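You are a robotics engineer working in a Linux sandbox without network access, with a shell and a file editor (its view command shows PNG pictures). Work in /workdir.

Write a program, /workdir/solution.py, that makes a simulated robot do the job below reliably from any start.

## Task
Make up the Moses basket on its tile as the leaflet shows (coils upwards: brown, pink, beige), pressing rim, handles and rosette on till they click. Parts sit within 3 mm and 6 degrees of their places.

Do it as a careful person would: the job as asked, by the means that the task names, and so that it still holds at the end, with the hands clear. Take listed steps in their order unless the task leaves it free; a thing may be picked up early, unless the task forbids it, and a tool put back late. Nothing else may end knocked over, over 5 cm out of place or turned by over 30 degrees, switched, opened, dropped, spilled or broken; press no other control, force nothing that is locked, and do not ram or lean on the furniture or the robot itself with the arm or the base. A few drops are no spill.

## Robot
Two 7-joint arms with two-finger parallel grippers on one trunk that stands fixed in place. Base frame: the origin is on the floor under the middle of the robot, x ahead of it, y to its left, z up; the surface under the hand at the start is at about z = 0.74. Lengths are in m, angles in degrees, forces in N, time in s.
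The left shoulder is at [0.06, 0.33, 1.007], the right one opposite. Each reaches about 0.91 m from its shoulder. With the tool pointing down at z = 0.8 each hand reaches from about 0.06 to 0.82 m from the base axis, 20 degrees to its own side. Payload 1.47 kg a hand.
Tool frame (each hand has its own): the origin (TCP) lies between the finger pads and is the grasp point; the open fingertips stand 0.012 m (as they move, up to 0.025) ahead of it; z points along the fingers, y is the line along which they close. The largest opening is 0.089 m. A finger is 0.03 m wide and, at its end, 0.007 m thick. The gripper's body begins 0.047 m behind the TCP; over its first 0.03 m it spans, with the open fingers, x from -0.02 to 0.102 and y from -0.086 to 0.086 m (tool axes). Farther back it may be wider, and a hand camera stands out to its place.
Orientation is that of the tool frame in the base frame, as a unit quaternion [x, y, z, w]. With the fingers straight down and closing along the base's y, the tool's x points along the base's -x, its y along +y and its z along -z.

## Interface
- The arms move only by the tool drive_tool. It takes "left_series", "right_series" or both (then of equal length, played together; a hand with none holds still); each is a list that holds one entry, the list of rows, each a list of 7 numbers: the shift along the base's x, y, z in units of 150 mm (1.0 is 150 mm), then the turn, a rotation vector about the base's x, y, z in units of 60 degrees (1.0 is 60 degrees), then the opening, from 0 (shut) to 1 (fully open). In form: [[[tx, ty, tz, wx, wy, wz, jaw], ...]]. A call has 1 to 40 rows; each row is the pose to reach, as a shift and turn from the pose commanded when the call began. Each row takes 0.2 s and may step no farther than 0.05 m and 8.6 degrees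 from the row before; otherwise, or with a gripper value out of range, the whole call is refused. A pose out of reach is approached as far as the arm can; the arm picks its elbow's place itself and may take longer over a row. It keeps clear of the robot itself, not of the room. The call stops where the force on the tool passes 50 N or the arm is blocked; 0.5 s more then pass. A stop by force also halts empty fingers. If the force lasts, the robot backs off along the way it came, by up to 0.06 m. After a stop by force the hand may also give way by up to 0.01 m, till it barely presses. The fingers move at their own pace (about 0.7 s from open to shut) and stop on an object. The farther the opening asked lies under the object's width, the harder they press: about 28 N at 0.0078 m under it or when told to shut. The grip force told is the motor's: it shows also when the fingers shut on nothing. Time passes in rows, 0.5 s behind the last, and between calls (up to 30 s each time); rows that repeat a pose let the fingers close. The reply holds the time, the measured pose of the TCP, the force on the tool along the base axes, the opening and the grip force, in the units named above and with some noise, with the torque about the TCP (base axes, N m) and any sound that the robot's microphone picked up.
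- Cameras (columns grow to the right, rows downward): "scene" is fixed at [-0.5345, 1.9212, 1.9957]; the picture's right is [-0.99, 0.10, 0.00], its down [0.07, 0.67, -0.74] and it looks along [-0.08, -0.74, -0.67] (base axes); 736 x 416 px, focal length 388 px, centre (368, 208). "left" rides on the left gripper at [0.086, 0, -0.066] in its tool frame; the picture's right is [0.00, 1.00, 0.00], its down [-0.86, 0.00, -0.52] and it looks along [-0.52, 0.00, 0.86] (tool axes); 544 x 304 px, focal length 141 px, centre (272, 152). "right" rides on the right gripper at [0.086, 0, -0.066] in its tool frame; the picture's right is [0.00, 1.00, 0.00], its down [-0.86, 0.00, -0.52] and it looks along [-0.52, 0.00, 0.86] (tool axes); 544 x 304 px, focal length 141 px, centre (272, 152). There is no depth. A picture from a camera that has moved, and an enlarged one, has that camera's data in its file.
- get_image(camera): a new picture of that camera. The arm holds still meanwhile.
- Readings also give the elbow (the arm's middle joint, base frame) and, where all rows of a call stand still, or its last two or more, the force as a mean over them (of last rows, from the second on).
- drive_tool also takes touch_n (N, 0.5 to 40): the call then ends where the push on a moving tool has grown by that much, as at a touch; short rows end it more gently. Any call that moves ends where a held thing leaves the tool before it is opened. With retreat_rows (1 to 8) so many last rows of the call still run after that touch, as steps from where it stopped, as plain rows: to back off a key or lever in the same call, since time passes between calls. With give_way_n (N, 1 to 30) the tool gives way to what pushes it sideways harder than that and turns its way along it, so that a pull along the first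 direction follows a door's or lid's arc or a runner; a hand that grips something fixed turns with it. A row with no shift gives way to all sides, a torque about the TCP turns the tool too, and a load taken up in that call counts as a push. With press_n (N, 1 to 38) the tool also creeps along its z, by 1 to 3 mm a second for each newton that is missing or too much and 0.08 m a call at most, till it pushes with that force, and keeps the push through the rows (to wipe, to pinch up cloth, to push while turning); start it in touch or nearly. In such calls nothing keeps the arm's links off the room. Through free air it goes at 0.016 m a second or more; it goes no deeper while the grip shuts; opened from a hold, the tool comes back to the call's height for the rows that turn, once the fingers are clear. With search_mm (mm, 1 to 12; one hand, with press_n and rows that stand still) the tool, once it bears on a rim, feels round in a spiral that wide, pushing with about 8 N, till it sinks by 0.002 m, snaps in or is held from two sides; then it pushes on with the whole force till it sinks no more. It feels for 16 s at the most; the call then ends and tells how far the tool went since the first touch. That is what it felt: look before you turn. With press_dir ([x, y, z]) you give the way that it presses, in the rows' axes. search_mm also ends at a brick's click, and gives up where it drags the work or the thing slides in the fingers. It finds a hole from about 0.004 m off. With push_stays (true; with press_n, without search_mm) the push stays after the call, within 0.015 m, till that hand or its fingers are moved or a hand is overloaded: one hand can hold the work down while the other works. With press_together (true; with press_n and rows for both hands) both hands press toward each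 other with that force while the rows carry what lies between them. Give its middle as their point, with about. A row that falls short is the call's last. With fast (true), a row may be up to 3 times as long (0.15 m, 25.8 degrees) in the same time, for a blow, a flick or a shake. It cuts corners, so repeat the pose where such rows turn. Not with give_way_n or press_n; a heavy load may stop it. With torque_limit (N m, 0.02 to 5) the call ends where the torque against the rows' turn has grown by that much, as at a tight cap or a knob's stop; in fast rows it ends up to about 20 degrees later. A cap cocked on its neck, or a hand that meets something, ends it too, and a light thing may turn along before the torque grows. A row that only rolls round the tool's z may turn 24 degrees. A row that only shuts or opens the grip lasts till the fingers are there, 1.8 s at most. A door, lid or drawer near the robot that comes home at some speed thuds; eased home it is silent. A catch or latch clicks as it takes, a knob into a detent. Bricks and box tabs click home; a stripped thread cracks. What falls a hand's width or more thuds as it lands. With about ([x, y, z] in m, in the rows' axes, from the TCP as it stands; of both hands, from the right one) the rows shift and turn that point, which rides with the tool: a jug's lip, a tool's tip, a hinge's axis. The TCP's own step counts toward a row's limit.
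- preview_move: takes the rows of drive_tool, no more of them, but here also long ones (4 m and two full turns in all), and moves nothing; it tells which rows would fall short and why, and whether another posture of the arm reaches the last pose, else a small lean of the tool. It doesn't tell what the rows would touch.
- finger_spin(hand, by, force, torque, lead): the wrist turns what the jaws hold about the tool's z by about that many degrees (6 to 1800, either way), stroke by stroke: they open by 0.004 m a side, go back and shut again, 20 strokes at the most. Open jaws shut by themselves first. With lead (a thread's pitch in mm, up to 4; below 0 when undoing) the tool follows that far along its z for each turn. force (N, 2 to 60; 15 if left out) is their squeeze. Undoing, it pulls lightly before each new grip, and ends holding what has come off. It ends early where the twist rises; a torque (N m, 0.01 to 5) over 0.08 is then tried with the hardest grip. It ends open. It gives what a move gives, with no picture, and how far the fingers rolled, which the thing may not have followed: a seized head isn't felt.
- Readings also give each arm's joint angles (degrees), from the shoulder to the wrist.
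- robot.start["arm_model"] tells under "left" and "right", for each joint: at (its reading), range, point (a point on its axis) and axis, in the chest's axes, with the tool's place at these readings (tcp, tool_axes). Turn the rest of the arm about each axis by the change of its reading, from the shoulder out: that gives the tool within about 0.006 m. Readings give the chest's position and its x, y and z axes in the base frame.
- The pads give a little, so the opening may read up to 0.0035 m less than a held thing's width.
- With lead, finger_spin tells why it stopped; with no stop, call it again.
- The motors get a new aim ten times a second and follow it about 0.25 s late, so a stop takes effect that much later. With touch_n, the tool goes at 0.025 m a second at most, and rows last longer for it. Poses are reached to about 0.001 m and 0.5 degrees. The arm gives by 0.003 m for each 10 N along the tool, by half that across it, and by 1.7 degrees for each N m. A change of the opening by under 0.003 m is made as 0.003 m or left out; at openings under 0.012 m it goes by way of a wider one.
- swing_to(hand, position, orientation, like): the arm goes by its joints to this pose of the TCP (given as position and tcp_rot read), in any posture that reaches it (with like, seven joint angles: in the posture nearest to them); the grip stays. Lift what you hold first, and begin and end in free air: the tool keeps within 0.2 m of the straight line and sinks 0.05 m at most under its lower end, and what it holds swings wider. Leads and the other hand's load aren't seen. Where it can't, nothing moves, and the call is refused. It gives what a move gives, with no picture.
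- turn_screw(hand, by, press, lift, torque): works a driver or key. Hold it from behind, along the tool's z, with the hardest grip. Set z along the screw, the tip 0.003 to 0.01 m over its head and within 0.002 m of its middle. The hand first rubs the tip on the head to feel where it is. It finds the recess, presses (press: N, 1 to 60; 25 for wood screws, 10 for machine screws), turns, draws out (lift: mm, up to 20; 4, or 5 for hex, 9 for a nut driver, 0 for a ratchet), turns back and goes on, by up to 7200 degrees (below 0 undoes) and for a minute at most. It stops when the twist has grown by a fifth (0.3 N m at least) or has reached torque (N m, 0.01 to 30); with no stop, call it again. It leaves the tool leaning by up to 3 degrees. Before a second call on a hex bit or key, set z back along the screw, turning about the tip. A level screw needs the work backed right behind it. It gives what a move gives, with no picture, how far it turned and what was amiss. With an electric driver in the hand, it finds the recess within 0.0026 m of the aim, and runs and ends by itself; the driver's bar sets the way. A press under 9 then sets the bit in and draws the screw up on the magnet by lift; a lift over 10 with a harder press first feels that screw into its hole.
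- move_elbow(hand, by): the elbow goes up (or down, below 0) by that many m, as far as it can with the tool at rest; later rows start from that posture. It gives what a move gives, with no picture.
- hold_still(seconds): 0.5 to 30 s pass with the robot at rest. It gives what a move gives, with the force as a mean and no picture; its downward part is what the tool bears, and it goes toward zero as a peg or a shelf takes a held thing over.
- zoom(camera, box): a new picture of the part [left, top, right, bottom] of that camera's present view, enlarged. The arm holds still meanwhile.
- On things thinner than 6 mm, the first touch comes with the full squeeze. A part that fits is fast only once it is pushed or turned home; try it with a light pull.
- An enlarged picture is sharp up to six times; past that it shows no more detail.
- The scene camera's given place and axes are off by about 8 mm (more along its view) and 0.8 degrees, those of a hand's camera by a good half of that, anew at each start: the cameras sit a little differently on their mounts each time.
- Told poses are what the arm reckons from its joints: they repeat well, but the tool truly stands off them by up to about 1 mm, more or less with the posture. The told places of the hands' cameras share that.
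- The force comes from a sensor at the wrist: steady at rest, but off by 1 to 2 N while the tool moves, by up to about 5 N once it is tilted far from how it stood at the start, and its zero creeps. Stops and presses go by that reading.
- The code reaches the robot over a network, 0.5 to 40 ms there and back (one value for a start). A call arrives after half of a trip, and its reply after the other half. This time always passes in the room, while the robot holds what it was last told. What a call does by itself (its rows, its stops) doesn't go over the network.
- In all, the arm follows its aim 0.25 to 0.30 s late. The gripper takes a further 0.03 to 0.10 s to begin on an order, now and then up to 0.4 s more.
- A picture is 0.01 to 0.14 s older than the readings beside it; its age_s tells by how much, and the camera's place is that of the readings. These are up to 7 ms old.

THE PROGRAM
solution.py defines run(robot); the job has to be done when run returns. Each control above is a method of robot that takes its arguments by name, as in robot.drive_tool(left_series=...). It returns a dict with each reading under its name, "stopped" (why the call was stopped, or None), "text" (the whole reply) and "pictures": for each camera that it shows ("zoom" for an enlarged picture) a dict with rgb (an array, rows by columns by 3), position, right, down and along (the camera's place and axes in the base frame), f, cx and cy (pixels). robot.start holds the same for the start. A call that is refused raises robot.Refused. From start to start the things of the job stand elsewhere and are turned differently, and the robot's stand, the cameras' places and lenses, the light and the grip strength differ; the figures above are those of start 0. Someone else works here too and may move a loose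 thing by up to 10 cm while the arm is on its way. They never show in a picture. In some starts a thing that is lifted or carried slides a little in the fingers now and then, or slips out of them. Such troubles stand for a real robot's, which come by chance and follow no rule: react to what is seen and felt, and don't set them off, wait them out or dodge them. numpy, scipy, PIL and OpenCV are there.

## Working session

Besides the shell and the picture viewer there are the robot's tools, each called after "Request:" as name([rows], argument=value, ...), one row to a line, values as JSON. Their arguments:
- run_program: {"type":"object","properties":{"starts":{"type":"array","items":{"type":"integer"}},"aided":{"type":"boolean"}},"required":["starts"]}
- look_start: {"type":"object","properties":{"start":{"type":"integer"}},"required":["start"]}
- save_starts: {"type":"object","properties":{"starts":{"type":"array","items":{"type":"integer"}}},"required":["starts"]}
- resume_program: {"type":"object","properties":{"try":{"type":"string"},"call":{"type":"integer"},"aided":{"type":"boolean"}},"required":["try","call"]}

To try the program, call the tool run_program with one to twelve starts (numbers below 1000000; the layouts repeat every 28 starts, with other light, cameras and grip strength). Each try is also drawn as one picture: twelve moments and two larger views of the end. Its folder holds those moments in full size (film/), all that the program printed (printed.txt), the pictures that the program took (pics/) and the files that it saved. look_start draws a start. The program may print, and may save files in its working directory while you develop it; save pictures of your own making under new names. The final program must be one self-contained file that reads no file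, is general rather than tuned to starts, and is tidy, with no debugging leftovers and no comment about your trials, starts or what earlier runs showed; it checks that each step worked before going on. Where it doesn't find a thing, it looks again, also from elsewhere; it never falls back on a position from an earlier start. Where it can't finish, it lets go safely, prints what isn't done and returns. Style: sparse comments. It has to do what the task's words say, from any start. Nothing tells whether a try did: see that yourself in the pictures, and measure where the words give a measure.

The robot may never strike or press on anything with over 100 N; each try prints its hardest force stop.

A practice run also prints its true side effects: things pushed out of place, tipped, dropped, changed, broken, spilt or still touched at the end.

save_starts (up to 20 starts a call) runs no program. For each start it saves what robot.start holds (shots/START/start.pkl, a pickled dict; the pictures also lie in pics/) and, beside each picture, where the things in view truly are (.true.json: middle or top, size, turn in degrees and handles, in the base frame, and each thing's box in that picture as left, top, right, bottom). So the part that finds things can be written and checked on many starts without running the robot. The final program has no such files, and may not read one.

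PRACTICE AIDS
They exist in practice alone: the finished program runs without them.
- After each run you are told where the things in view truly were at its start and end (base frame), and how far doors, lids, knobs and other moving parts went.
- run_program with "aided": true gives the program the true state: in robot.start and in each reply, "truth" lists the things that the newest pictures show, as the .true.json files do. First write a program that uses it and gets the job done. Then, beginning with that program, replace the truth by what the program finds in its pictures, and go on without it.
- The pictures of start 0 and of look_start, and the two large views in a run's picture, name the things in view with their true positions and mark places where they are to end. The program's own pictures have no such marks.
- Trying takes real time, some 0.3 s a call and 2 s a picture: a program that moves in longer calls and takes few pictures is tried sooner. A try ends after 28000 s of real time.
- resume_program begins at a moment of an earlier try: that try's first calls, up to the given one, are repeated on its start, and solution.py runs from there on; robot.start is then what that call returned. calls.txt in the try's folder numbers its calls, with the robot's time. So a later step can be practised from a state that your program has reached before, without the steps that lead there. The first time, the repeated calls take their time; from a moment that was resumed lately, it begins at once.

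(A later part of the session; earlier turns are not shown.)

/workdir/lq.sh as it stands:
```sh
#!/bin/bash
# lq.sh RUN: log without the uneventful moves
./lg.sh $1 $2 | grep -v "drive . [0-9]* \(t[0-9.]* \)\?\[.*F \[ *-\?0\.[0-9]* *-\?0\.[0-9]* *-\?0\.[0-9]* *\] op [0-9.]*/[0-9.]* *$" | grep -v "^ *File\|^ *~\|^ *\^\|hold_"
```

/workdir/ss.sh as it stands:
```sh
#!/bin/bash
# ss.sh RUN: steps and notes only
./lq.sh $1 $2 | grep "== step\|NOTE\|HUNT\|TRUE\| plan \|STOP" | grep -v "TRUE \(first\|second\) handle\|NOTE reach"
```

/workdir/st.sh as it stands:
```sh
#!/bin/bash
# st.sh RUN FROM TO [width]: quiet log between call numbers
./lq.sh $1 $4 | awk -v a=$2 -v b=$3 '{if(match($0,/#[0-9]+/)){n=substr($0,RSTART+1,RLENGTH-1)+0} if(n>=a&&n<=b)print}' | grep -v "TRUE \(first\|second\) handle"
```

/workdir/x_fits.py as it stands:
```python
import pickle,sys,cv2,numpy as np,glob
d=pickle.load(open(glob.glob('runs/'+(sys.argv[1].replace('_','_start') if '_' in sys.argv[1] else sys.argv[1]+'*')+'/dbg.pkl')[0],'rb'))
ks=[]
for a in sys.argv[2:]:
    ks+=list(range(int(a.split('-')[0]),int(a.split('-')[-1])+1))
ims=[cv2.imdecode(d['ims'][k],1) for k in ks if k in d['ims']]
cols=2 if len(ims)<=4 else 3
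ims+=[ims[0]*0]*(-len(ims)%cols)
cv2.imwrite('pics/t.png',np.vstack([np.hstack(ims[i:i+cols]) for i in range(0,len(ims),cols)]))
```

```bash
cd /workdir && ./st.sh 029_0 420 445 200 | head -50; grep VERDICT runs/029_start0/log.txt; grep "TRUE" runs/029_start0/log.txt | grep -v "handle\|hood" | tail -20
```

```text
 #427 741.5s drive r 13 t2 [ 620.7 -432.4 769.7] F [-0.3 -0.1 0.2] op 66.9/0.0 TOUCH@7 
 NOTE reach -0.1 left 0.6
 fit213 gauge (621.3 -428.7 749.6 y90.3 t3.8) d [-0.62 -0.1 -0.07] [-0.46 0.71 0.05] q 0.81
 fit214 gauge (621.3 -429.2 749.4 y90.3 t1.2) d [-0.49 0.01 -0.16] [-0.07 2.74 0.02] q 0.86
 fit215 gauge (621.2 -428.8 749.6 y90.4 t3.8) d [-0.15 0.06 -0. ] [-0. -0. 0.09] q 0.97
 held off by [-0.38 -0.21 0.52] [-0.63 -0.45 -0.2 ]
 fit_on right #433
 fit216 gauge (550.4 -102.4 813.4 y-90.7 t1.3) d [-0.07 0.19 0.69] [-0.07 -1.48 -0.72] q 0.69
 fit217 gauge (550.1 -103.8 813.7 y-96.1 t8.8) d [ 1.47 -0.22 0.22] [-0.51 -7.47 -5.44] q 0.84
 fit218 gauge (550.1 -103.9 813.7 y-96.3 t8.8) d [ 0.07 -0.07 -0.01] [-0.03 0. -0.19] q 0.83
 held off by [-2.54 -0.74 0.15] [-1.2 8.54 6.1 ]
 fit219 follow (549.8 -129.5 791.9 y-89.8 t0.0) d [0.06 0.05 0. ] [0. 0. 0.02] q 0.95
 #441 760.8s drive r 13 t2.0 [ 549.2 -102.8 829.5] F [0. 0.3 0.4] op 54.3/9.7 TOUCH@4 
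 NOTE short 7.0 of 6.0 off [-0.4 -0.14] | true [1.2 0. 8.3] y-1 t9
 #445 766.2s drive r 13 t2.0 [ 549.5 -104.2 828.8] F [-0.7 0.5 0.3] op 54.3/9.7 TOUCH@4 
 NOTE short 6.3 of 6.0 off [1. 0.16] | true [2.2 0. 7.3] y-1 t9
VERDICT tile [ 550. -130.  756.  -90.    0.] | lining 0,0,-1 y1 t0; brown  1,0,0 y1 t0; pink c 0,0,0 y1 t0; beige  1,0,0 y1 t0; rim 0,0,0 y1 t0; mattre 0,0,-0 y1 t0; quilt -0,0,0 y1 t0; pillow 1,1,0 y-1 t0; hood 10,113,-55 y179 t126; first  153,-43,-60 y6 t97; second -49,-120,-69 y-84 t97; rosett -360,145,-49 y0 t0
   TRUE hessian lining [355.  83. 759. -53.   0.]
   TRUE brown twine coil [ 550. -130.  768.   90.    0.]
   TRUE beige twine coil [ 550. -130.  786.   90.    0.]
   TRUE oval mattress [ 550. -129.  773.  -90.    0.]
   TRUE gingham quilt [ 550. -139.  787.  -90.    0.]
   TRUE tiny pillow [631. 171. 754. -72.   0.]
   TRUE tiny pillow [ 551. -103.  788.   88.    0.]
```

```bash
cd /workdir && ./st.sh 029_0 551 590 200 | grep -v "refine\|trace" | head -30; python x_fits.py 029_0 213 215 216 217 218 219
```

```text
 #551 904.8s drive r 4 [ 548.7 -102.8 833.7] F [-1. 0.3 0. ] op 54.3/9.2 
 NOTE TROUBLE the hood does not go on
== step hood #551
 lay_down right #551
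 fit232 gauge (549.5 -100.9 810.2 y-89.1 t0.5) d [0.58 0.08 1.08] [-0.05 0.69 0.06] q 0.85
 fit233 gauge (549.6 -101.4 810.5 y-89.2 t0.6) d [0.42 0.04 0.21] [ 0.05 0.12 -0.05] q 0.86
 fit234 gauge (549.5 -101.1 810.2 y-89.1 t0.5) d [ 0.2 -0.02 -0.03] [0. 0. 0.] q 0.91
 held off by [-3.04 -0.74 0.56] [-1.03 8.96 6.75]
 #554 911.5s drive r 18 t2 [ 679.7 -131.2 773.6] F [-0.5 0.3 0.5] op 54.3/9.0 TOUCH@17 
 TRUE gingham hood [ 680. -121. 765. -90. 4.]
 take hood #557
 plan hood (680.0 -131.5 749.5 y-90.0 t4.5) ('right', 'pitch', 0.0, 'width 54.9', True)
 #564 926.3s drive r 13 t2 [ 680.8 -127.2 769.9] F [0. 0. 0.] op 66.9/0.1 TOUCH@7 
 NOTE reach 0.1 left 0.6
 fit243 gauge (681.1 -130.3 750.5 y-91.3 t4.1) d [-0.05 -0.22 -0.01] [-0.34 0.61 -0.99] q 0.81
 fit244 gauge (681.0 -131.5 751.3 y-89.1 t2.8) d [ 1.3 -0.04 0.75] [-0.23 1.26 2.23] q 0.89
 fit245 gauge (681.0 -130.3 750.5 y-91.3 t4.1) d [ 0.05 -0.02 0. ] [ 0. 0. -0.03] q 0.71
 held off by [ 0.77 0.01 -0.22] [-0.44 -0.27 1.32]
 fit_on right #570
 fit246 gauge (549.5 -102.8 812.9 y-88.5 t2.3) d [0.22 0. 0.18] [ 0.03 -2.28 0.16] q 0.79
 fit247 gauge (549.7 -104.0 813.0 y-87.2 t8.2) d [1.14 0.14 0.06] [ 0.8 -5.92 1.31] q 0.88
 fit248 gauge (549.5 -102.9 812.9 y-88.4 t2.3) d [ 0.04 0.02 -0. ] [ 0. -0. 0.11] q 0.74
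 held off by [ 0.08 0. -0.3 ] [-0.44 2.02 1.04]
 fit249 follow (550.2 -130.0 791.9 y-89.0 t0.0) d [-0.44 0.2 0. ] [-0. 0. -0.04] q 0.92
 #577 941.3s drive r 13 t2.0 [ 549.5 -100.6 828.6] F [-0.2 0.2 -0.2] op 54.7/10.5 TOUCH@4 
 NOTE short 6.2 of 6.0 off [-0.3 -0.06] | true [ 1.2 -0.4 6.3] y2 t3
 #581 946.6s drive r 13 t2.0 [ 550. -101.6 828.9] F [0.3 0. 0.4] op 54.7/10.8 TOUCH@4 
 NOTE short 6.5 of 6.0 off [0.71 0.22] | true [2.2 0.6 7.3] y1 t3
 #585 952.0s drive r 13 t2.0 [549.5 -99.8 828.9] F [-0.1 0. 0.2] op 54.7/11.3 TOUCH@4 
 NOTE short 6.5 of 6.0 off [-1.09 -0.25] | true [ 0.2 -0.4 7.3] y1 t3
```

View /workdir/pics/t.png

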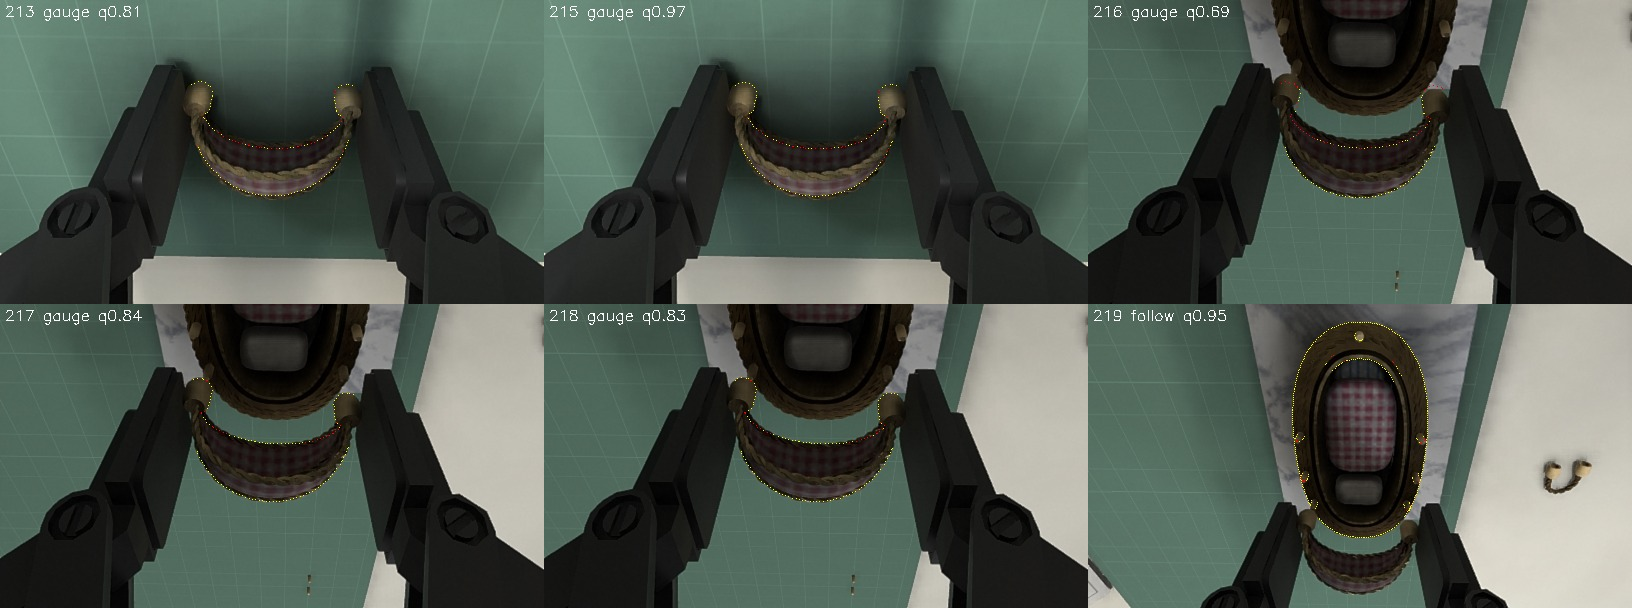

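```bash
cd /workdir && for s in 1 3 6 8 9 10 12 13 25; do echo "-- $s"; ./ss.sh 029_$s 200 | grep -v TRUE | awk '/== step hood/{f=1} /== step first/{f=0} f' | grep "NOTE" | cut -c7-130 | head -9; done; grep -n "def bead" -A8 src/c_shapes.py;  grep -n "def pin" -A6 src/c_shapes.py; grep -n "def canopy" -A22 src/c_shapes.py
```

```text
-- 1
short 6.8 of 6.0 off [0.61 0.1 ] | true [1.2 0. 6.3] y-1 t0
short 6.9 of 6.0 off [1.41 0.31] | true [2.2 0. 6.3] y0 t1
short 0.8 of 6.0 off [-0.52 0.14] | true [0.2 0. 0.3] y-1 t0
seated hood [-1.53 0.63 0. ] [-0. -0. -2.39] 0.601063829787234 0.7990867579908676 | true [-0.8 0. 0.3] y0 t4
-- 3
short 5.6 of 6.0 off [0.45 0.53] | true [0.2 1. 5.3] y-2 t0
short 6.4 of 6.0 off [ 0.96 -0.24] | true [1.2 0. 6.3] y-1 t0
short 6.7 of 6.0 off [-1.25 0.03] | true [-1.8 1. 6.3] y-2 t1
short 5.9 of 6.0 off [0.14 1.18] | true [0.2 1. 5.3] y-2 t0
short 5.7 of 6.0 off [0.42 0.15] | true [0.2 1. 5.3] y-1 t1
short 7.1 of 6.0 off [-0.53 -0.01] | true [0.2 1. 8.3] y0 t8
short 1.0 of 6.0 off [0.96 0.64] | true [2.2 0.6 2.3] y-1 t9
seated hood [-0.84 0.2 0. ] [-0. -0. -0.47] 0.7283236994219653 0.8659217877094972 | true [-0.8 0.7 0.3] y-1 t4
-- 6
short 1.0 of 6.0 off [0.19 0.14] | true [2.2 1. 2.3] y0 t8
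seated hood [-0.92 0.21 0. ] [-0. 0. -0.25] 0.7661691542288557 0.8176795580110497 | true [-0.8 1. 0.3] y0 t4
-- 8
short 0.9 of 6.0 off [-0.6 -0.17] | true [ 1.2 -0.6 1.3] y0 t3
seated hood [-1.06 0.08 0. ] [-0. -0. 0.1] 0.6210526315789474 0.7546296296296297 | true [-0.8 0. 0.3] y-1 t4
-- 9
short 0.9 of 6.0 off [-0.16 0.16] | true [1.2 0. 1.3] y0 t4
seated hood [-1.71 0.22 0. ] [ 0. -0. 0.38] 0.5789473684210527 0.9180327868852459 | true [-0.8 0. 0.3] y0 t4
TROUBLE the hood is not on its seat
TROUBLE the hood was not found
TROUBLE the hood was not found
TROUBLE the hood was not found
TROUBLE the hood was not found
TROUBLE the hood was not found
TROUBLE the hood was not found
-- 10
short 6.4 of 6.0 off [0.61 0.85] | true [ 0.2 -1. 6.3] y0 t3
short 7.1 of 6.0 off [ 0.86 -0.22] | true [ 1.2 -2. 7.3] y0 t3
short 6.9 of 6.0 off [-1.23 0.22] | true [-0.8 -2. 7.3] y0 t3
short 6.8 of 6.0 off [-0.03 0.62] | true [ 0.2 -1. 7.3] y0 t3
short 6.9 of 6.0 off [ 0.05 -1. ] | true [ 0.2 -3. 7.3] y0 t3
short 0.4 of 6.0 off [0.08 0.5 ] | true [ 1.2 -1. 1.3] y0 t4
seated hood [-1.21 0.24 0. ] [-0. -0. 0.03] 0.5440414507772021 0.7552083333333334 | true [-0.8 0. 0.3] y0 t4
-- 12
short 6.2 of 6.0 off [-0.23 -0.48] | true [ 1.2 -1. 6.3] y1 t2
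short 6.0 of 6.0 off [ 1.27 -0.79] | true [ 3.2 -1. 6.3] y1 t2
short 5.0 of 6.0 off [-1.13 -0.77] | true [ 0.2 -1. 5.3] y1 t2
short 6.3 of 6.0 off [-0.49 0.72] | true [1.2 1. 7.3] y1 t3
short 6.1 of 6.0 off [ 0.6 -0.69] | true [ 2.2 -1. 6.3] y1 t2
short 6.2 of 6.0 off [0.22 0.53] | true [2.2 0. 7.3] y1 t3
short 5.9 of 6.0 off [0.89 0.69] | true [3.2 1. 7.3] y1 t3
short 5.9 of 6.0 off [-0.49 -0.67] | true [ 2.2 -1. 7.3] y1 t3
short 5.9 of 6.0 off [ 1.02 -0.38] | true [ 3.2 -0.4 7.3] y0 t3
-- 13
short 5.4 of 6.0 off [-0.27 0.33] | true [ 0.2 -0.6 5.3] y0 t0
short 6.5 of 6.0 off [0.93 0.32] | true [ 2.2 -0.6 6.3] y1 t0
short 0.6 of 6.0 off [-1.01 -0.36] | true [ 0.3 -1.6 0.3] y1 t0
seated hood [-1.78 -0.41 0. ] [-0. -0. 2.15] 0.5729166666666666 0.8611111111111112 | true [-0.8 -0.7 0.3] y1 t4
-- 25
short 5.4 of 6.0 off [-0.01 -0.29] | true [ 3.2 -1. 6.3] y0 t8
short 6.9 of 6.0 off [0.99 0.84] | true [ 4.2 -1. 8.3] y1 t8
short 6.9 of 6.0 off [-0.74 -0.42] | true [ 2.2 -2. 8.3] y0 t9
short 1.1 of 6.0 off [-0.4 1.68] | true [2.2 0. 2.3] y0 t7
seated hood [-1.19 0.21 0. ] [ 0. -0. 0.72] 0.6666666666666666 0.8478260869565217 | true [-0.8 0. 0.3] y1 t4
87:def bead(at, r=4.1, height=9.0, foot=3.2, neck=2.7, low=1.5, high=1.7):
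88-    return turned([(0, 0), (foot, 0), (r, low), (r, height - high), (neck, height), (0, height)],
89-                  'wood', at)
90-
91-
92-def arch(half, foot, spring, top, r):
93-    t = np.linspace(0, np.pi, 11)
94-    path = np.vstack([[half, foot], np.c_[half * np.cos(t), spring + (top - spring) * np.sin(t)],
95-                      [-half, foot]])
83:def pin(at, z, r=1.5, height=6.0, tip=0.8, taper=1.5, colour='wood'):
84-    return turned([(r, 0), (r, height - taper), (tip, height), (0, height)], colour, at, z)
85-
86-
87-def bead(at, r=4.1, height=9.0, foot=3.2, neck=2.7, low=1.5, high=1.7):
88-    return turned([(0, 0), (foot, 0), (r, low), (r, height - high), (neck, height), (0, height)],
89-                  'wood', at)
104:def canopy(half, pivot, rise, depth, front, back, power):
105-    rib = np.radians(np.linspace(back, 90, 9))
106-    t = np.linspace(0, np.pi, 17)
107-    c, s = np.cos(t), np.sin(t)
108-    r = (np.abs(c) ** power + np.abs(s) ** power) ** (-1 / power)
109-    rows = []
110-    for angles, less, lead in ((rib, 0.0, front), (rib[::-1], 2.0, front)):
111-        rows += [np.c_[lead * np.sin(a) - (depth - less) * r * s * np.cos(a), (half - less) * r * c,
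112-                       pivot + (rise - less) * r * s * np.sin(a)] for a in angles]
113-    return np.array(rows), 'gingham'
114-
115-
116-def slab(a, b, height, colour):
117-    """A block that hangs from z = 0; only its upper edges have its colour."""
118-    corners = np.array([(-a, -b, 0), (a, -b, 0), (a, b, 0), (-a, b, 0)], float)
119-    rows = [corners * 0 - height * UP, corners - height * UP, corners, corners * 0]
120-    return np.stack(rows, 1), ['shade', 'shade', colour, colour]
121-
122-
```

```bash
cd /workdir && for s in 1 3 6 8 10 12 13 25; do echo "-- $s"; ./ss.sh 029_$s 200 | grep -v TRUE | awk '/== step first/{f=1} f' | grep "NOTE\|== step" | grep -v audit | sed 's/ NOTE //; s/ of [0-9.]* off//; s/== step/=/; s/seated \([a-z]*\) .*\] \[.*\] \(0\.[0-9][0-9]\)[0-9]* \(0\.[0-9][0-9]\)[0-9]* |/seated \2 \3/; s/| true//; s/TROUBLE the//' | cut -c1-70 | head -40 | tr '\n' ';' ; echo; done
```

```text
-- 1
= first handle #452;short 0.2 [-0.03 0.46]  [ 0. -0. 1.6] y1 t1;seated 0.76 0.76 true [ 0. -0. 0.6] y1 t0;= second handle #501;short 0.4 [-0.62 -0. ]  [ 0.5 -1. 1.6] y-1 t1;seated 0.83 0.81 true [-0.5 0.1 0.6] y-1 t0;= rosette #545;= rosette #561;short 4.9 [0.14 0.41]  [ 2.7 -0.9 6.7] y54 t1;short 4.8 [1.34 0.03]  [ 3.7 -0.9 6.7] y53 t2;short 4.8 [-0.76 -0.56]  [ 1.7 -0.9 6.7] y54 t2;short 4.9 [0.08 1.12]  [2.7 0.1 6.7] y53 t1;short 4.7 [ 0.01 -1.13]  [ 2.7 -1.9 6.7] y53 t1;short 4.7 [-0.32 0.14]  [2.7 0.1 6.7] y54 t3;short 4.6 [0. 1.33]  [2.7 1.1 6.7] y55 t3;short 4.7 [-0.33 -0.56]  [2.7 0.1 6.7] y54 t3;short 4.3 [ 1.04 -0.19]  [3.7 0.1 5.7] y54 t3;short 4.7 [-0.77 0.7 ]  [1.7 1.1 6.7] y55 t3;short 4.5 [1.48 0.1 ]  [4.7 0.1 5.7] y54 t3;short 0.1 [-1.85 0.66]  [-0.3 1.1 1.7] y54 t3;seated rosette [-2.36 0.04 0. ] [ 0. -0. -0.16] 0.975 1.0  [-0.3 0.1 1;=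 rosette #641;seated 0.95 0.98 true [-0.3 0.1 0.7] y62 t0;
-- 3
= first handle #384;= first handle #399;short 0.5 [0.26 0.34]  [0.5 0.9 1.6] y-1 t0;seated 0.78 0.79 true [ 0.5 -0.1 0.6] y0 t0;= second handle #452;short -0.9 [0.02 0.35]  [-0.4 1.1 1.6] y-1 t2;seated 0.69 0.73 true [-0.5 0.1 0.6] y-1 t0;= rosette #499;= rosette #516;short 4.6 [0.02 0.77]  [0.7 0.1 6.7] y-73 t0;short 4.4 [ 1.42 -0.34]  [ 2.7 -0.9 6.7] y-73 t1;short -0.2 [-1.02 1.02]  [-0.3 -0.7 1.7] y-74 t0;seated 0.91 0.89 true [-0.3 -0.7 1.7] y-74 t0;= rosette #555;seated 0.86 0.94 true [-0.3 -0.7 0.7] y-74 t0;
-- 6
= first handle #417;= first handle #432;short -0.2 [-0.44 0.15]  [ 0. -0. 1.6] y0 t1;seated 0.76 0.77 true [ 0. -0. 0.6] y0 t0;= second handle #487;short 0.7 [-0.18 0.19]  [-0.5 0.1 1.6] y-1 t0;seated 0.85 0.85 true [-0.5 0.1 0.6] y-1 t0;= rosette #532;short 5.3 [-0.5 0.18]  [ 1.7 -0.9 6.7] y48 t1;short 5.4 [1.06 0.14]  [ 2.7 -1.9 6.7] y48 t0;short 5.4 [-1.11 -0.51]  [ 0.7 -1.9 6.7] y48 t1;short 5.4 [1.06 0.84]  [ 2.7 -0.9 6.7] y48 t0;short 5.5 [ 0.19 -1.12]  [ 1.7 -2.9 6.7] y48 t1;short 4.5 [-0.46 -0.31]  [ 1.7 -0.9 6.7] y49 t1;short 4.6 [1.07 1.05]  [3.7 0.1 6.7] y49 t1;short 4.5 [-0.37 -0.72]  [ 1.7 -1.9 6.7] y49 t1;short 4.5 [ 0.53 -0.55]  [ 2.7 -1.9 6.7] y48 t1;short 4.6 [-0.25 0.48]  [ 1.7 -0.9 6.7] y49 t1;short 4.5 [1.85 0.23]  [ 3.7 -0.9 6.7] y49 t1;short 4.6 [-1.75 0.05]  [ 0.7 -0.9 6.7] y49 t1;short 4.6 [-0.02 -0.05]  [ 1.7 -1.9 6.7] y49 t1;short 4.5 [0.23 0.48]  [ 2.7 -0.9 6.7] y47 t1;short 4.7 [1.28 0.17]  [ 3.7 -1.9 6.7] y49 t1;short 4.6 [-1.03 -0.07]  [ 0.7 -1.9 6.7] y46 t1;short 4.6 [1.37 0.04]  [ 3.7 -1.9 6.7] y46 t1;short 4.8 [-1.82 0.58]  [ 0.7 -0.9 6.7] y49 t1;short 3.1 [2.52 1.54]  [6.7 2. 4.7] y49 t1;short 4.6 [-1.85 -0.82]  [ 2.7 -1. 6.7] y49 t0;short 2.6 [ 2.16 -1.29]  [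 6.7 -1. 4.7] y49 t1;short 4.5 [-0.98 1.74]  [2.7 0.1 6.7] y48 t1;short 4.6 [-0.31 1.63]  [4.7 0.1 6.7] y47 t0;short 3.4 [ 0.82 -1.86]  [ 5.6 -4. 5.7] y48 t1;short -1.3 [2.64 0.02]  [ 6.7 -2. 0.7] y48 t1;seated rosette [-0.11 0.43 -0. ] [ 0. -0. -0.1] 0.4 0.4682539682539682; rosette is not on its seat;= rosette #663;short 4.8 [-0.3 0.26]  [1.7 0.1 6.7] y-67 t1;short 4.7 [0.97 0.06]  [2.7 0.1 6.7] y-67 t1;short 0.0 [-1.37 0.17]  [-0.3 0.1 1.7] y-67 t1;seated 0.94 0.93 true [-0.3 0.1 1.7] y-68 t0;
-- 8
= first handle #448;short 2.7 [-0.11 0.35]  [ 0.1 -0. 4.6] y1 t1;short 4.4 [ 0.7 -0.14]  [1.1 0. 6.6] y1 t1;short -0.2 [-0.71 0.34]  [ 0.5 -0. 1.6] y0 t1;seated 0.80 0.79 true [-0.5 -0.1 0.6] y0 t0;= second handle #504;short 0.0 [-0.55 0.07]  [-0.5 0. 1.6] y-1 t1;seated 0.76 0.74 true [-0.5 0. 0.6] y-1 t0;= rosette #550;= rosette #567;short 4.9 [-0.11 0.38]  [ 1.7 -0.1 6.7] y-23 t1;short 5.0 [ 0.8 -0.09]  [ 2.7 -0.1 6.7] y-23 t1;short 5.1 [-0.9 -0.05]  [ 0.7 -0.1 6.7] y-23 t1;short 4.9 [-0.11 0.28]  [ 1.7 -0.1 6.7] y-23 t1;short 4.8 [ 0.01 -0.22]  [ 1.7 -0.1 6.7] y-23 t1;short 4.5 [0.54 0.08]  [ 2.7 -0.1 6.7] y-22 t2;short 4.5 [0.37 1.67]  [2.7 1.9 6.7] y-22 t2;short 4.5 [-0.68 -0.79]  [ 1.7 -0.1 6.7] y-22 t2;short 4.6 [ 0.52 -0.66]  [ 2.7 -0.1 6.7] y-22 t2;short 4.5 [-0.66 1.41]  [1.7 1.9 6.7] y-22 t2;short 3.8 [ 2.32 -0.06]  [ 5.7 -0. 5.7] y-22 t2;short 4.5 [-1.82 0.62]  [1.7 0.9 6.7] y-22 t2;short 4.7 [-0.97 0.34]  [1.7 0.9 6.7] y-21 t3;short 4.6 [ 0.29 -0.38]  [ 2.7 -0.1 6.7] y-23 t3;short 4.7 [0.93 0.47]  [3.7 0.9 5.7] y-21 t3;short 0.1 [-1.02 0.6 ]  [0.7 0. 1.7] y-24 t3;seated 0.96 0.92 true [-1.3 0. 1.7] y-20 t0;= rosette #666;seated rosette [-1.7 0.04 0. ] [ 0. -0. -0.29] 1.0 1.0  [-0.3 0. 0.7] ;
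-- 10
= first handle #431;short -3.0 [ 0.04 -0.14]  [ -37. -240. -59.4] y28 t85;seated 0.31 0.42 true [ -37. -240. -59.4] y28 t85; first handle is not on its seat;= first handle #490; first handle lay where it could not be gripped;= first handle #569;short 2.2 [-0.13 -0.15]  [-2. -1. 6.6] y1 t1;short 2.3 [ 0.77 -0.07]  [-1. -1. 6.6] y1 t1;short 2.2 [-1.42 0.37]  [-3. -1. 6.6] y1 t1;short 1.7 [0.59 1.03]  [-0.5 -0. 5.6] y0 t1;seated 0.84 0.86 true [ 0. -0. 0.6] y1 t0;= second handle #651;short 0.1 [0.41 0.65]  [-0. -1. 1.6] y1 t0;seated 0.82 0.84 true [-0. 0. 0.6] y1 t0;= rosette #699;= rosette #716;short 5.2 [-0.2 0.45]  [1.7 1. 6.7] y-73 t1;short 5.1 [ 1.29 -0.37]  [2.7 0. 6.7] y-73 t1;short 0.2 [-1.07 0.26]  [0.7 0. 1.7] y-72 t1;seated 0.94 0.94 true [0.7 0. 1.7] y-73 t0;= rosette #755;seated 0.89 0.96 true [-0.3 0. 0.7] y-73 t0;
-- 12
= first handle #536;short 4.0 [-0.74 0.43]  [2. 1. 6.6] y0 t0;short -1.9 [1.4 0.06]  [5.5 0.9 0.6] y0 t1;seated 0.46 0.57 true [5.5 0.9 0.6] y0 t0; first handle is not on its seat;= first handle #599; first handle lay where it could not be gripped;= first handle #676;= first handle #760;short 5.7 [0.3 0.33]  [ 1.9 22.9 -50.4] y28 t98;short 5.6 [0.6 0.43]  [ 1.9 22.9 -50.4] y28 t98;short 0.7 [-0.9 -0.14]  [ 2.7 22.9 -50.4] y27 t98;seated 0.81 0.82 true [ 1.7 22.9 -50.4] y27 t98;= second handle #819; second handle lay where it could not be gripped;= second handle #826; second handle lay where it could not be gripped;= second handle #897; fingers did not shut on the second handle;= second handle #960;= second handle #977;short 3.2 [ 0.07 -0.25]  [ 2.1 -0. 6.6] y-1 t0;short 3.1 [1.32 0.05]  [ 3.1 -0.1 6.6] y-1 t0;short 3.3 [-1.16 0.34]  [0.1 1. 6.6] y0 t0;short 3.1 [-0.26 0.51]  [2.1 1. 6.6] y-1 t0;short 3.1 [-0.29 -0.29]  [ 2.1 -0. 6.6] y0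 t0;short 4.6 [ 0.28 -0.03]  [ 2.1 -0. 6.6] y-1 t1;short 4.6 [1.08 0.36]  [2.1 1. 6.6] y0 t0;short -0.2 [-0.89 -0.55]  [0.1 0. 1.6] y-1 t1;seated 0.78 0.77 true [0.1 0. 0.6] y-1 t0;= rosette #1059;short 6.1 [0.64 0.44]  [2.7 0.2 6.7] y-26 t0;short 6.2 [ 0.85 -0.18]  [2.7 0.2 6.7] y-26 t0;short 5.8 [-0.97 -0.02]  [0.7 0.3 6.7] y-26 t0;short 6.2 [0.46 1.14]  [1.8 1.2 6.7] y-26 t0;short 6.1 [-0.18 -1.13]  [ 1.7 -0.8 6.7] y-27 t0;short 4.7 [-0.12 0.26]  [3.7 0.1 6.7] y-26 t1;short 4.3 [1.08 0.36]  [4.7 0.1 5.7] y-26 t1;short 4.6 [-0.96 -0.14]  [2.7 0.2 6.7] y-26 t1;short 3.3 [ 1.34 -1.18]  [ 5.7 -0.9 4.7] y-26 t1;
-- 13
= first handle #448;short 0.7 [-0.1 0.29]  [ 0. -1. 1.6] y0 t1;seated 0.81 0.80 true [ 0. -0. 0.6] y0 t0;= second handle #496;= second handle #511;short 0.2 [0.25 0.39]  [1. 0.1 1.6] y1 t2;seated 0.82 0.78 true [-0. 0.1 0.6] y1 t0;= rosette #583;= rosette #599;short 6.7 [-0.13 0.11]  [-1.3 -1. 6.7] y79 t1;short 6.8 [0.83 0.33]  [-0.3 -1. 6.7] y79 t0;short 6.9 [-0.83 0.2 ]  [-0.3 -1. 6.7] y79 t1;short 6.8 [-0.01 1.08]  [ 0.7 -1. 6.7] y79 t0;short 6.8 [-0.45 -0.78]  [-0.3 -3. 6.7] y79 t0;short 4.8 [0.13 0.13]  [-0.3 -1. 6.7] y79 t1;short 4.5 [0.17 0.64]  [-0.3 -0.1 5.7] y80 t1;short 4.5 [-0.58 -0.28]  [-1.3 -1.2 6.7] y80 t0;short 4.5 [ 0.64 -0.66]  [-0.3 -1.1 6.7] y80 t1;short 4.7 [-1.29 1.21]  [-1.3 0.8 6.7] y80 t0;short 4.7 [ 2.04 -0.55]  [ 1.7 -2. 6.7] y79 t1;short 4.6 [-1.98 0.3 ]  [-2.3 -1. 6.7] y79 t0;short 4.5 [ 0.25 -0.18]  [ 1.7 -2. 6.7] y80 t1;short 4.6 [0.09 0.59]  [ 1.7 -1. 6.7] y77 t1;short 4.8 [0.69 0.48]  [ 0.7 -1. 6.7] y80 t1;short 4.5 [-0.9 -0.09]  [-0.3 -2. 6.7] y77 t1;short 4.8 [0.49 0.14]  [ 0.7 -2. 6.7] y77 t1;short 4.6 [-0.89 0.31]  [-0.3 -2. 6.7] y80 t1;short 4.4 [1.06 1.33]  [1.7 0. 6.7] y79 t0;short 4.6 [-2.09 -0.84]  [-1.3 -2. 6.7] y79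 t0;short 4.5 [ 1.52 -1.06]  [ 2.7 -2. 6.7] y79 t0;short -0.3 [-1.5 1.44]  [-1.3 0. 1.7] y79 t1;seated rosette [-1.79 1.32 -0. ] [-0. -0. 0.52] 0.9748427672955975 1.0;= rosette #725;seated 0.92 0.96 true [-0.3 0.9 0.7] y79 t0;
-- 25
= first handle #392;= first handle #409;short -2.4 [-0.39 0.39]  [-117. -151.1 -68.4] y58 t93;seated 0.47 0.50 true [-116. -151.1 -68.4] y58 t93; first handle is not on its seat;= first handle #491;short 0.1 [ 0.84 -0.09]  [ 0. -0. 1.6] y1 t1;seated 0.81 0.79 true [ 0. -0. 0.6] y1 t0;= second handle #562; second handle lay where it could not be gripped;= second handle #569; second handle lay where it could not be gripped;= second handle #597;= second handle #631; second handle slipped out;= second handle #651;short 4.8 [0.11 0.42]  [2. 0. 6.6] y0 t0;short 4.6 [1.11 0.01]  [ 3. -1. 6.6] y0 t0;short -0.1 [-1. 0.4]  [1. 0. 1.6] y0 t0;seated 0.75 0.77 true [1. 0. 0.6] y0 t0;= rosette #725;= rosette #741;short 1.9 [-0.2 0.14]  [0.7 0.9 1.7] y-32 t3;seated 0.95 0.94 true [0.7 0.9 1.7] y-32 t0;= rosette #774;seated 0.93 0.97 true [-0.3 -0.1 0.7] y-32 t0;
```

```bash
cd /workdir && for s in 1 8 6; do grep "follow\|NOTE seated\|== step" runs/029_start$s/log.txt | awk '/== step rim/{f=1} f' | cut -c1-120 | sed 's/ *NOTE seated/   S/' | grep -v "== step"; grep VERDICT runs/029_start$s/log.txt | cut -c1-150; echo; done | head -90
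```

```text
   fit111 follow (598.4 -131.6 781.6 y-89.8 t0.0) d [ 0.41 -0.66 -0.  ] [-0.   -0.   -0.09] q 0.85
   S rim [-0.77  0.03 -0.  ] [-0.   -0.03 -0.07] 0.8514588859416445 0.830238726790451 | true [0. 0. 1.] y0 t0
   S rim [-0.67  0.3  -0.  ] [-0.   -0.03 -0.04] 0.835509138381201 0.84251968503937 | true [0. 0. 0.] y0 t0
   fit148 follow (598.7 -130.9 791.1 y-89.9 t0.0) d [-0.61  0.34 -0.  ] [-0.    0.   -0.05] q 0.68
   fit149 follow (598.5 -130.8 791.1 y-90.0 t0.0) d [-0.18 -0.21 -0.  ] [ 0.    0.   -0.06] q 0.80
   S mattress [ 1.09 -0.06  0.  ] [-0.    0.01 -0.42] 0.9834710743801653 0.9718875502008032 | true [ 1.   1.  -
   fit176 follow (598.5 -130.9 791.1 y-89.6 t0.0) d [ 0.17 -0.    0.  ] [0.   0.   0.32] q 0.76
   fit177 follow (598.5 -131.3 791.1 y-89.8 t0.0) d [ 0.32 -0.03 -0.  ] [-0.   -0.   -0.21] q 0.76
   S quilt [ 1.58 -0.8  -0.  ] [ 0.   -0.    0.02] 0.6689419795221843 0.6262626262626263 | true [1.7 0.  0.1] y
   fit180 follow (599.1 -129.7 791.1 y-89.8 t0.0) d [-1.51  0.66  0.  ] [-0.    0.    0.05] q 0.72
   S quilt [ 1.35 -0.95  0.  ] [ 0.   -0.   -0.54] 0.6398601398601399 0.6312056737588653 | true [ 1.7 -1.   0.1
   fit183 follow (599.4 -129.5 791.1 y-89.4 t0.0) d [-0.24  0.28 -0.  ] [-0.   -0.    0.39] q 0.74
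   S quilt [ 0.91 -0.7   0.  ] [-0.   -0.    0.17] 0.674496644295302 0.6810631229235881 | true [0.7 0.  0.1] y0
   fit198 follow (599.1 -130.0 791.1 y-90.0 t0.0) d [ 0.5  -0.31  0.  ] [-0.    0.   -0.55] q 0.91
   fit199 follow (599.2 -130.2 791.1 y-90.0 t0.0) d [0.16 0.09 0.  ] [ 0.    0.   -0.03] q 0.92
   S pillow [ 0.72 -1.19  0.  ] [ 0.    0.   -0.26] 0.7560240963855421 0.7680722891566265 | true [1.7 0.  0.4] 
   fit216 follow (599.7 -129.6 791.1 y-89.5 t0.0) d [-0.54  0.54  0.  ] [-0.   0.   0.5] q 0.92
   fit217 follow (599.4 -129.9 791.1 y-89.5 t0.0) d [ 0.28 -0.28 -0.  ] [-0.    0.   -0.03] q 0.76
   S hood [-1.53  0.63  0.  ] [-0.   -0.   -2.39] 0.601063829787234 0.7990867579908676 | true [-0.8  0.   0.3] 
   fit240 follow (599.5 -129.8 791.1 y-89.3 t0.0) d [-0.07  0.08  0.  ] [-0.   -0.    0.24] q 0.74
   fit241 follow (599.7 -130.2 791.1 y-89.6 t0.0) d [0.34 0.18 0.  ] [-0.   -0.   -0.37] q 0.72
   S first handle [-0.24 -0.11  0.  ] [-0.   0.   0.5] 0.7678571428571429 0.7607361963190185 | true [ 0.  -0.  
   fit264 follow (599.8 -130.5 791.1 y-90.2 t0.0) d [0.33 0.07 0.  ] [ 0.   -0.   -0.54] q 0.72
   fit265 follow (599.3 -131.2 791.1 y-89.7 t0.0) d [ 0.68 -0.51  0.  ] [ 0.   -0.    0.48] q 0.75
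   S second handle [-0.51  0.01  0.  ] [ 0.   -0.   -0.17] 0.8353658536585366 0.8198757763975155 | true [-0.5  
   fit296 follow (599.0 -131.0 791.1 y-89.7 t0.0) d [-0.19 -0.22 -0.  ] [0.   0.   0.04] q 0.71
   fit299 follow (599.6 -131.0 791.1 y-89.0 t0.0) d [0.01 0.56 0.  ] [0.   0.   0.69] q 0.73
   fit300 follow (599.4 -131.3 791.1 y-88.4 t0.0) d [ 0.33 -0.26 -0.  ] [-0.    0.    0.52] q 0.66
   S rosette [-2.36  0.04  0.  ] [ 0.   -0.   -0.16] 0.975 1.0 | true [-0.3  0.1  1.7] y63 t0
   fit303 follow (598.9 -131.2 791.1 y-88.5 t0.0) d [-0.17 -0.5  -0.  ] [-0.    0.   -0.04] q 0.65
   S rosette [-1.85 -0.23  0.  ] [ 0.   -0.   -0.22] 0.956140350877193 0.9874213836477987 | true [-0.3  0.1  0.
VERDICT tile [ 600. -130.  756.  -90.    0.] | lining 0,0,-1 y1 t0; brown  1,0,0 y0 t0; pink c 1,0,0 y1 t0; beige  1,0,0 y0 t0; rim 0,0,0 y1 t0; mattr

   fit128 follow (599.9 -181.9 782.2 y-90.1 t0.0) d [-0.53  0.14 -0.  ] [ 0.   -0.    0.17] q 0.80
   S rim [ 0.51  0.13 -0.  ] [ 0.   -0.02 -0.53] 0.8441558441558441 0.8461538461538461 | true [0. 0. 1.] y0 t0
   S rim [ 0.19  0.32 -0.  ] [-0.   -0.01 -0.51] 0.8241469816272966 0.8010610079575596 | true [0. 0. 0.] y0 t0
   fit161 follow (600.2 -182.1 791.7 y-90.7 t0.0) d [ 0.15  0.25 -0.  ] [-0.    0.   -0.53] q 0.76
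   fit162 follow (600.4 -182.3 791.7 y-90.7 t0.0) d [ 0.24  0.26 -0.  ] [ 0.   -0.   -0.02] q 0.82
   S mattress [ 0.71 -0.83 -0.  ] [ 0.  -0.  -0.2] 0.8461538461538461 0.8586956521739131 | true [ 1.   0.  -0.3
   fit177 follow (600.3 -182.3 791.7 y-90.5 t0.0) d [-0.   -0.16  0.  ] [0.   0.   0.15] q 0.80
   fit178 follow (600.3 -182.5 791.7 y-90.6 t0.0) d [ 0.21 -0.01  0.  ] [-0.    0.   -0.08] q 0.76
   S quilt [ 1.08 -0.77  0.  ] [ 0.    0.   -0.57] 0.6153846153846154 0.6161290322580645 | true [ 0.7 -1.   0.1
   fit209 follow (600.5 -182.5 791.7 y-90.6 t0.0) d [-0.02  0.2   0.  ] [0.   0.   0.04] q 0.89
   fit210 follow (600.6 -182.5 791.7 y-90.6 t0.0) d [0.   0.11 0.  ] [0.   0.   0.02] q 0.91
   S pillow [ 0.49 -0.29  0.  ] [ 0.    0.   -0.05] 0.8283132530120482 0.8373493975903614 | true [0.7 0.  0.4] 
   fit241 follow (600.3 -182.4 791.7 y-90.6 t0.0) d [-0.14 -0.26  0.  ] [ 0.    0.   -0.01] q 0.93
   fit242 follow (599.9 -182.7 791.7 y-90.9 t0.0) d [ 0.33 -0.48  0.  ] [ 0.    0.   -0.36] q 0.76
   S hood [-1.06  0.08  0.  ] [-0.  -0.   0.1] 0.6210526315789474 0.7546296296296297 | true [-0.8  0.   0.3] y-
   fit263 follow (600.0 -182.5 791.7 y-90.8 t0.0) d [-0.17  0.13  0.  ] [-0.   -0.    0.14] q 0.73
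   fit264 follow (601.0 -182.3 791.7 y-91.8 t0.0) d [-0.27  0.97  0.  ] [-0.   -0.   -1.02] q 0.71
   S first handle [-0.59 -0.13  0.  ] [-0.  -0.   0.7] 0.806060606060606 0.7964071856287425 | true [-0.5 -0.1  
   fit287 follow (600.7 -182.2 791.7 y-91.9 t0.0) d [-0.01 -0.28  0.  ] [ 0.    0.   -0.14] q 0.72
   fit288 follow (600.5 -182.4 791.7 y-91.5 t0.0) d [ 0.14 -0.13  0.  ] [-0.    0.    0.43] q 0.73
   S second handle [-0.5   0.17  0.  ] [ 0.   -0.   -0.31] 0.7664670658682635 0.7425149700598802 | true [-0.5  
   fit319 follow (601.1 -182.3 791.7 y-92.0 t0.0) d [-0.05  0.51  0.  ] [ 0.  -0.  -0.5] q 0.78
   fit322 follow (600.9 -182.5 791.7 y-91.3 t0.0) d [ 0.18 -0.16  0.  ] [0.   0.   0.69] q 0.78
   fit325 follow (600.8 -181.5 791.7 y-91.0 t0.0) d [-1.03 -0.16  0.  ] [0.   0.   0.33] q 0.72
   fit326 follow (600.9 -182.5 791.7 y-91.0 t0.0) d [1.04 0.21 0.  ] [ 0.    0.   -0.07] q 0.64
   S rosette [-2.1   0.41  0.  ] [ 0.   -0.   -0.39] 0.96875 0.9245283018867925 | true [-1.3  0.   1.7] y-20 t0
   fit329 follow (600.9 -182.5 791.7 y-90.7 t0.0) d [ 0.   -0.05  0.  ] [-0.    0.    0.37] q 0.65
   S rosette [-1.7   0.04  0.  ] [ 0.   -0.   -0.29] 1.0 1.0 | true [-0.3  0.   0.7] y-20 t0
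VERDICT tile [ 600. -180.  756.  -90.    0.] | lining 1,0,-1 y0 t0; brown  1,0,0 y0 t0; pink c 1,0,0 y0 t0; beige  1,0,0 y-1 t0; rim 1,0,0 y0 t0; matt

   fit090 follow (598.6 19.0 782.2 y-88.3 t0.0) d [ 0.79 -0.47  0.  ] [-0.    0.    0.04] q 0.72
   S rim [-0.02  0.38 -0.  ] [ 0.   -0.02 -1.13] 0.8465753424657534 0.8273195876288659 | true [-0.  0.  1.] y0 
   S rim [ 0.56  1.03 -0.  ] [ 0.   -0.02 -1.89] 0.8175 0.8292682926829268 | true [0. 0. 0.] y0 t0
   fit107 follow (599.5 18.6 791.7 y-89.5 t0.0) d [ 0.45  0.91 -0.  ] [ 0.   -0.   -1.13] q 0.78
   fit108 follow (599.4 18.5 791.7 y-90.0 t0.0) d [ 0.15 -0.11 -0.  ] [ 0.   0.  -0.5] q 0.75
   S mattress [ 1.05 -0.79 -0.  ] [-0.   -0.    0.22] 0.9248554913294798 0.9147727272727273 | true [ 1.   0.  -
   fit135 follow (599.8 18.6 791.7 y-90.0 t0.0) d [-0.11  0.39  0.  ] [ 0.    0.   -0.08] q 0.76
   fit136 follow (599.7 18.8 791.7 y-90.0 t0.0) d [-0.17 -0.14 -0.  ] [ 0.   -0.    0.07] q 0.75
   S quilt [ 0.67 -0.7   0.  ] [-0.   -0.   -1.51] 0.598705501618123 0.6317460317460317 | true [0.7 0.  0.1] y-
   fit151 follow (599.8 18.7 791.7 y-89.9 t0.0) d [0.1  0.12 0.  ] [-0.    0.    0.03] q 0.84
   fit152 follow (599.7 19.0 791.7 y-90.0 t0.0) d [-0.32 -0.12  0.  ] [ 0.    0.   -0.03] q 0.87
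   S pillow [ 1.78 -1.39  0.  ] [-0.    0.   -1.24] 0.7095808383233533 0.8644578313253012 | true [1.7 0.  0.4] 
   fit155 follow (600.2 18.9 791.7 y-90.4 t0.0) d [ 0.03  0.49 -0.  ] [-0.    0.   -0.47] q 0.89
   S pillow [ 0.76 -0.71  0.  ] [0.   0.   0.13] 0.7833827893175074 0.7574850299401198 | true [ 1.7 -1.   0.4] 
   fit184 follow (599.8 19.0 791.7 y-90.5 t0.0) d [-0.05 -0.32 -0.  ] [-0.    0.   -0.03] q 0.87
   fit185 follow (599.7 18.6 791.7 y-90.0 t0.0) d [ 0.37 -0.14 -0.  ] [0.   0.   0.52] q 0.73
   S hood [-0.92  0.21  0.  ] [-0.    0.   -0.25] 0.7661691542288557 0.8176795580110497 | true [-0.8  1.   0.3]
   fit224 follow (599.9 18.5 791.7 y-89.9 t0.0) d [0.14 0.25 0.  ] [ 0.   -0.    0.06] q 0.74
   fit225 follow (599.3 18.3 791.7 y-89.9 t0.0) d [ 0.19 -0.69  0.  ] [-0.   -0.    0.02] q 0.69
   S first handle [-0.32 -0.17  0.  ] [-0.    0.   -0.09] 0.7633136094674556 0.7797619047619048 | true [ 0.  -0
   fit248 follow (599.2 18.5 791.7 y-90.0 t0.0) d [-0.16 -0.05  0.  ] [ 0.   -0.   -0.15] q 0.73
   fit249 follow (598.5 18.4 791.7 y-89.4 t0.0) d [ 0.04 -0.66  0.  ] [-0.   -0.    0.64] q 0.76
   S second handle [-0.64  0.07  0.  ] [ 0.    0.   -0.57] 0.8571428571428571 0.8553459119496856 | true [-0.5  
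   fit264 follow (598.6 19.0 791.7 y-89.7 t0.0) d [-0.58  0.09  0.  ] [ 0.   -0.   -0.32] q 0.75
   fit267 follow (598.2 19.1 791.7 y-88.7 t0.0) d [-0.07 -0.43  0.  ] [ 0. -0.  1.] q 0.77
   fit270 follow (598.8 19.1 791.7 y-90.0 t0.0) d [-0.06  0.61  0.  ] [ 0.   -0.   -1.29] q 0.75
   fit273 follow (598.8 19.0 791.7 y-90.1 t0.0) d [0.16 0.02 0.  ] [ 0.   -0.   -0.06] q 0.75
```

```bash
cd /workdir && python x_fits.py 029_1 294 296 299 300 301 303 && python - <<'E'
import cv2
im=cv2.imread('/workdir/pics/t.png');print(im.shape)
E
```

```text
(608, 1632, 3)
```

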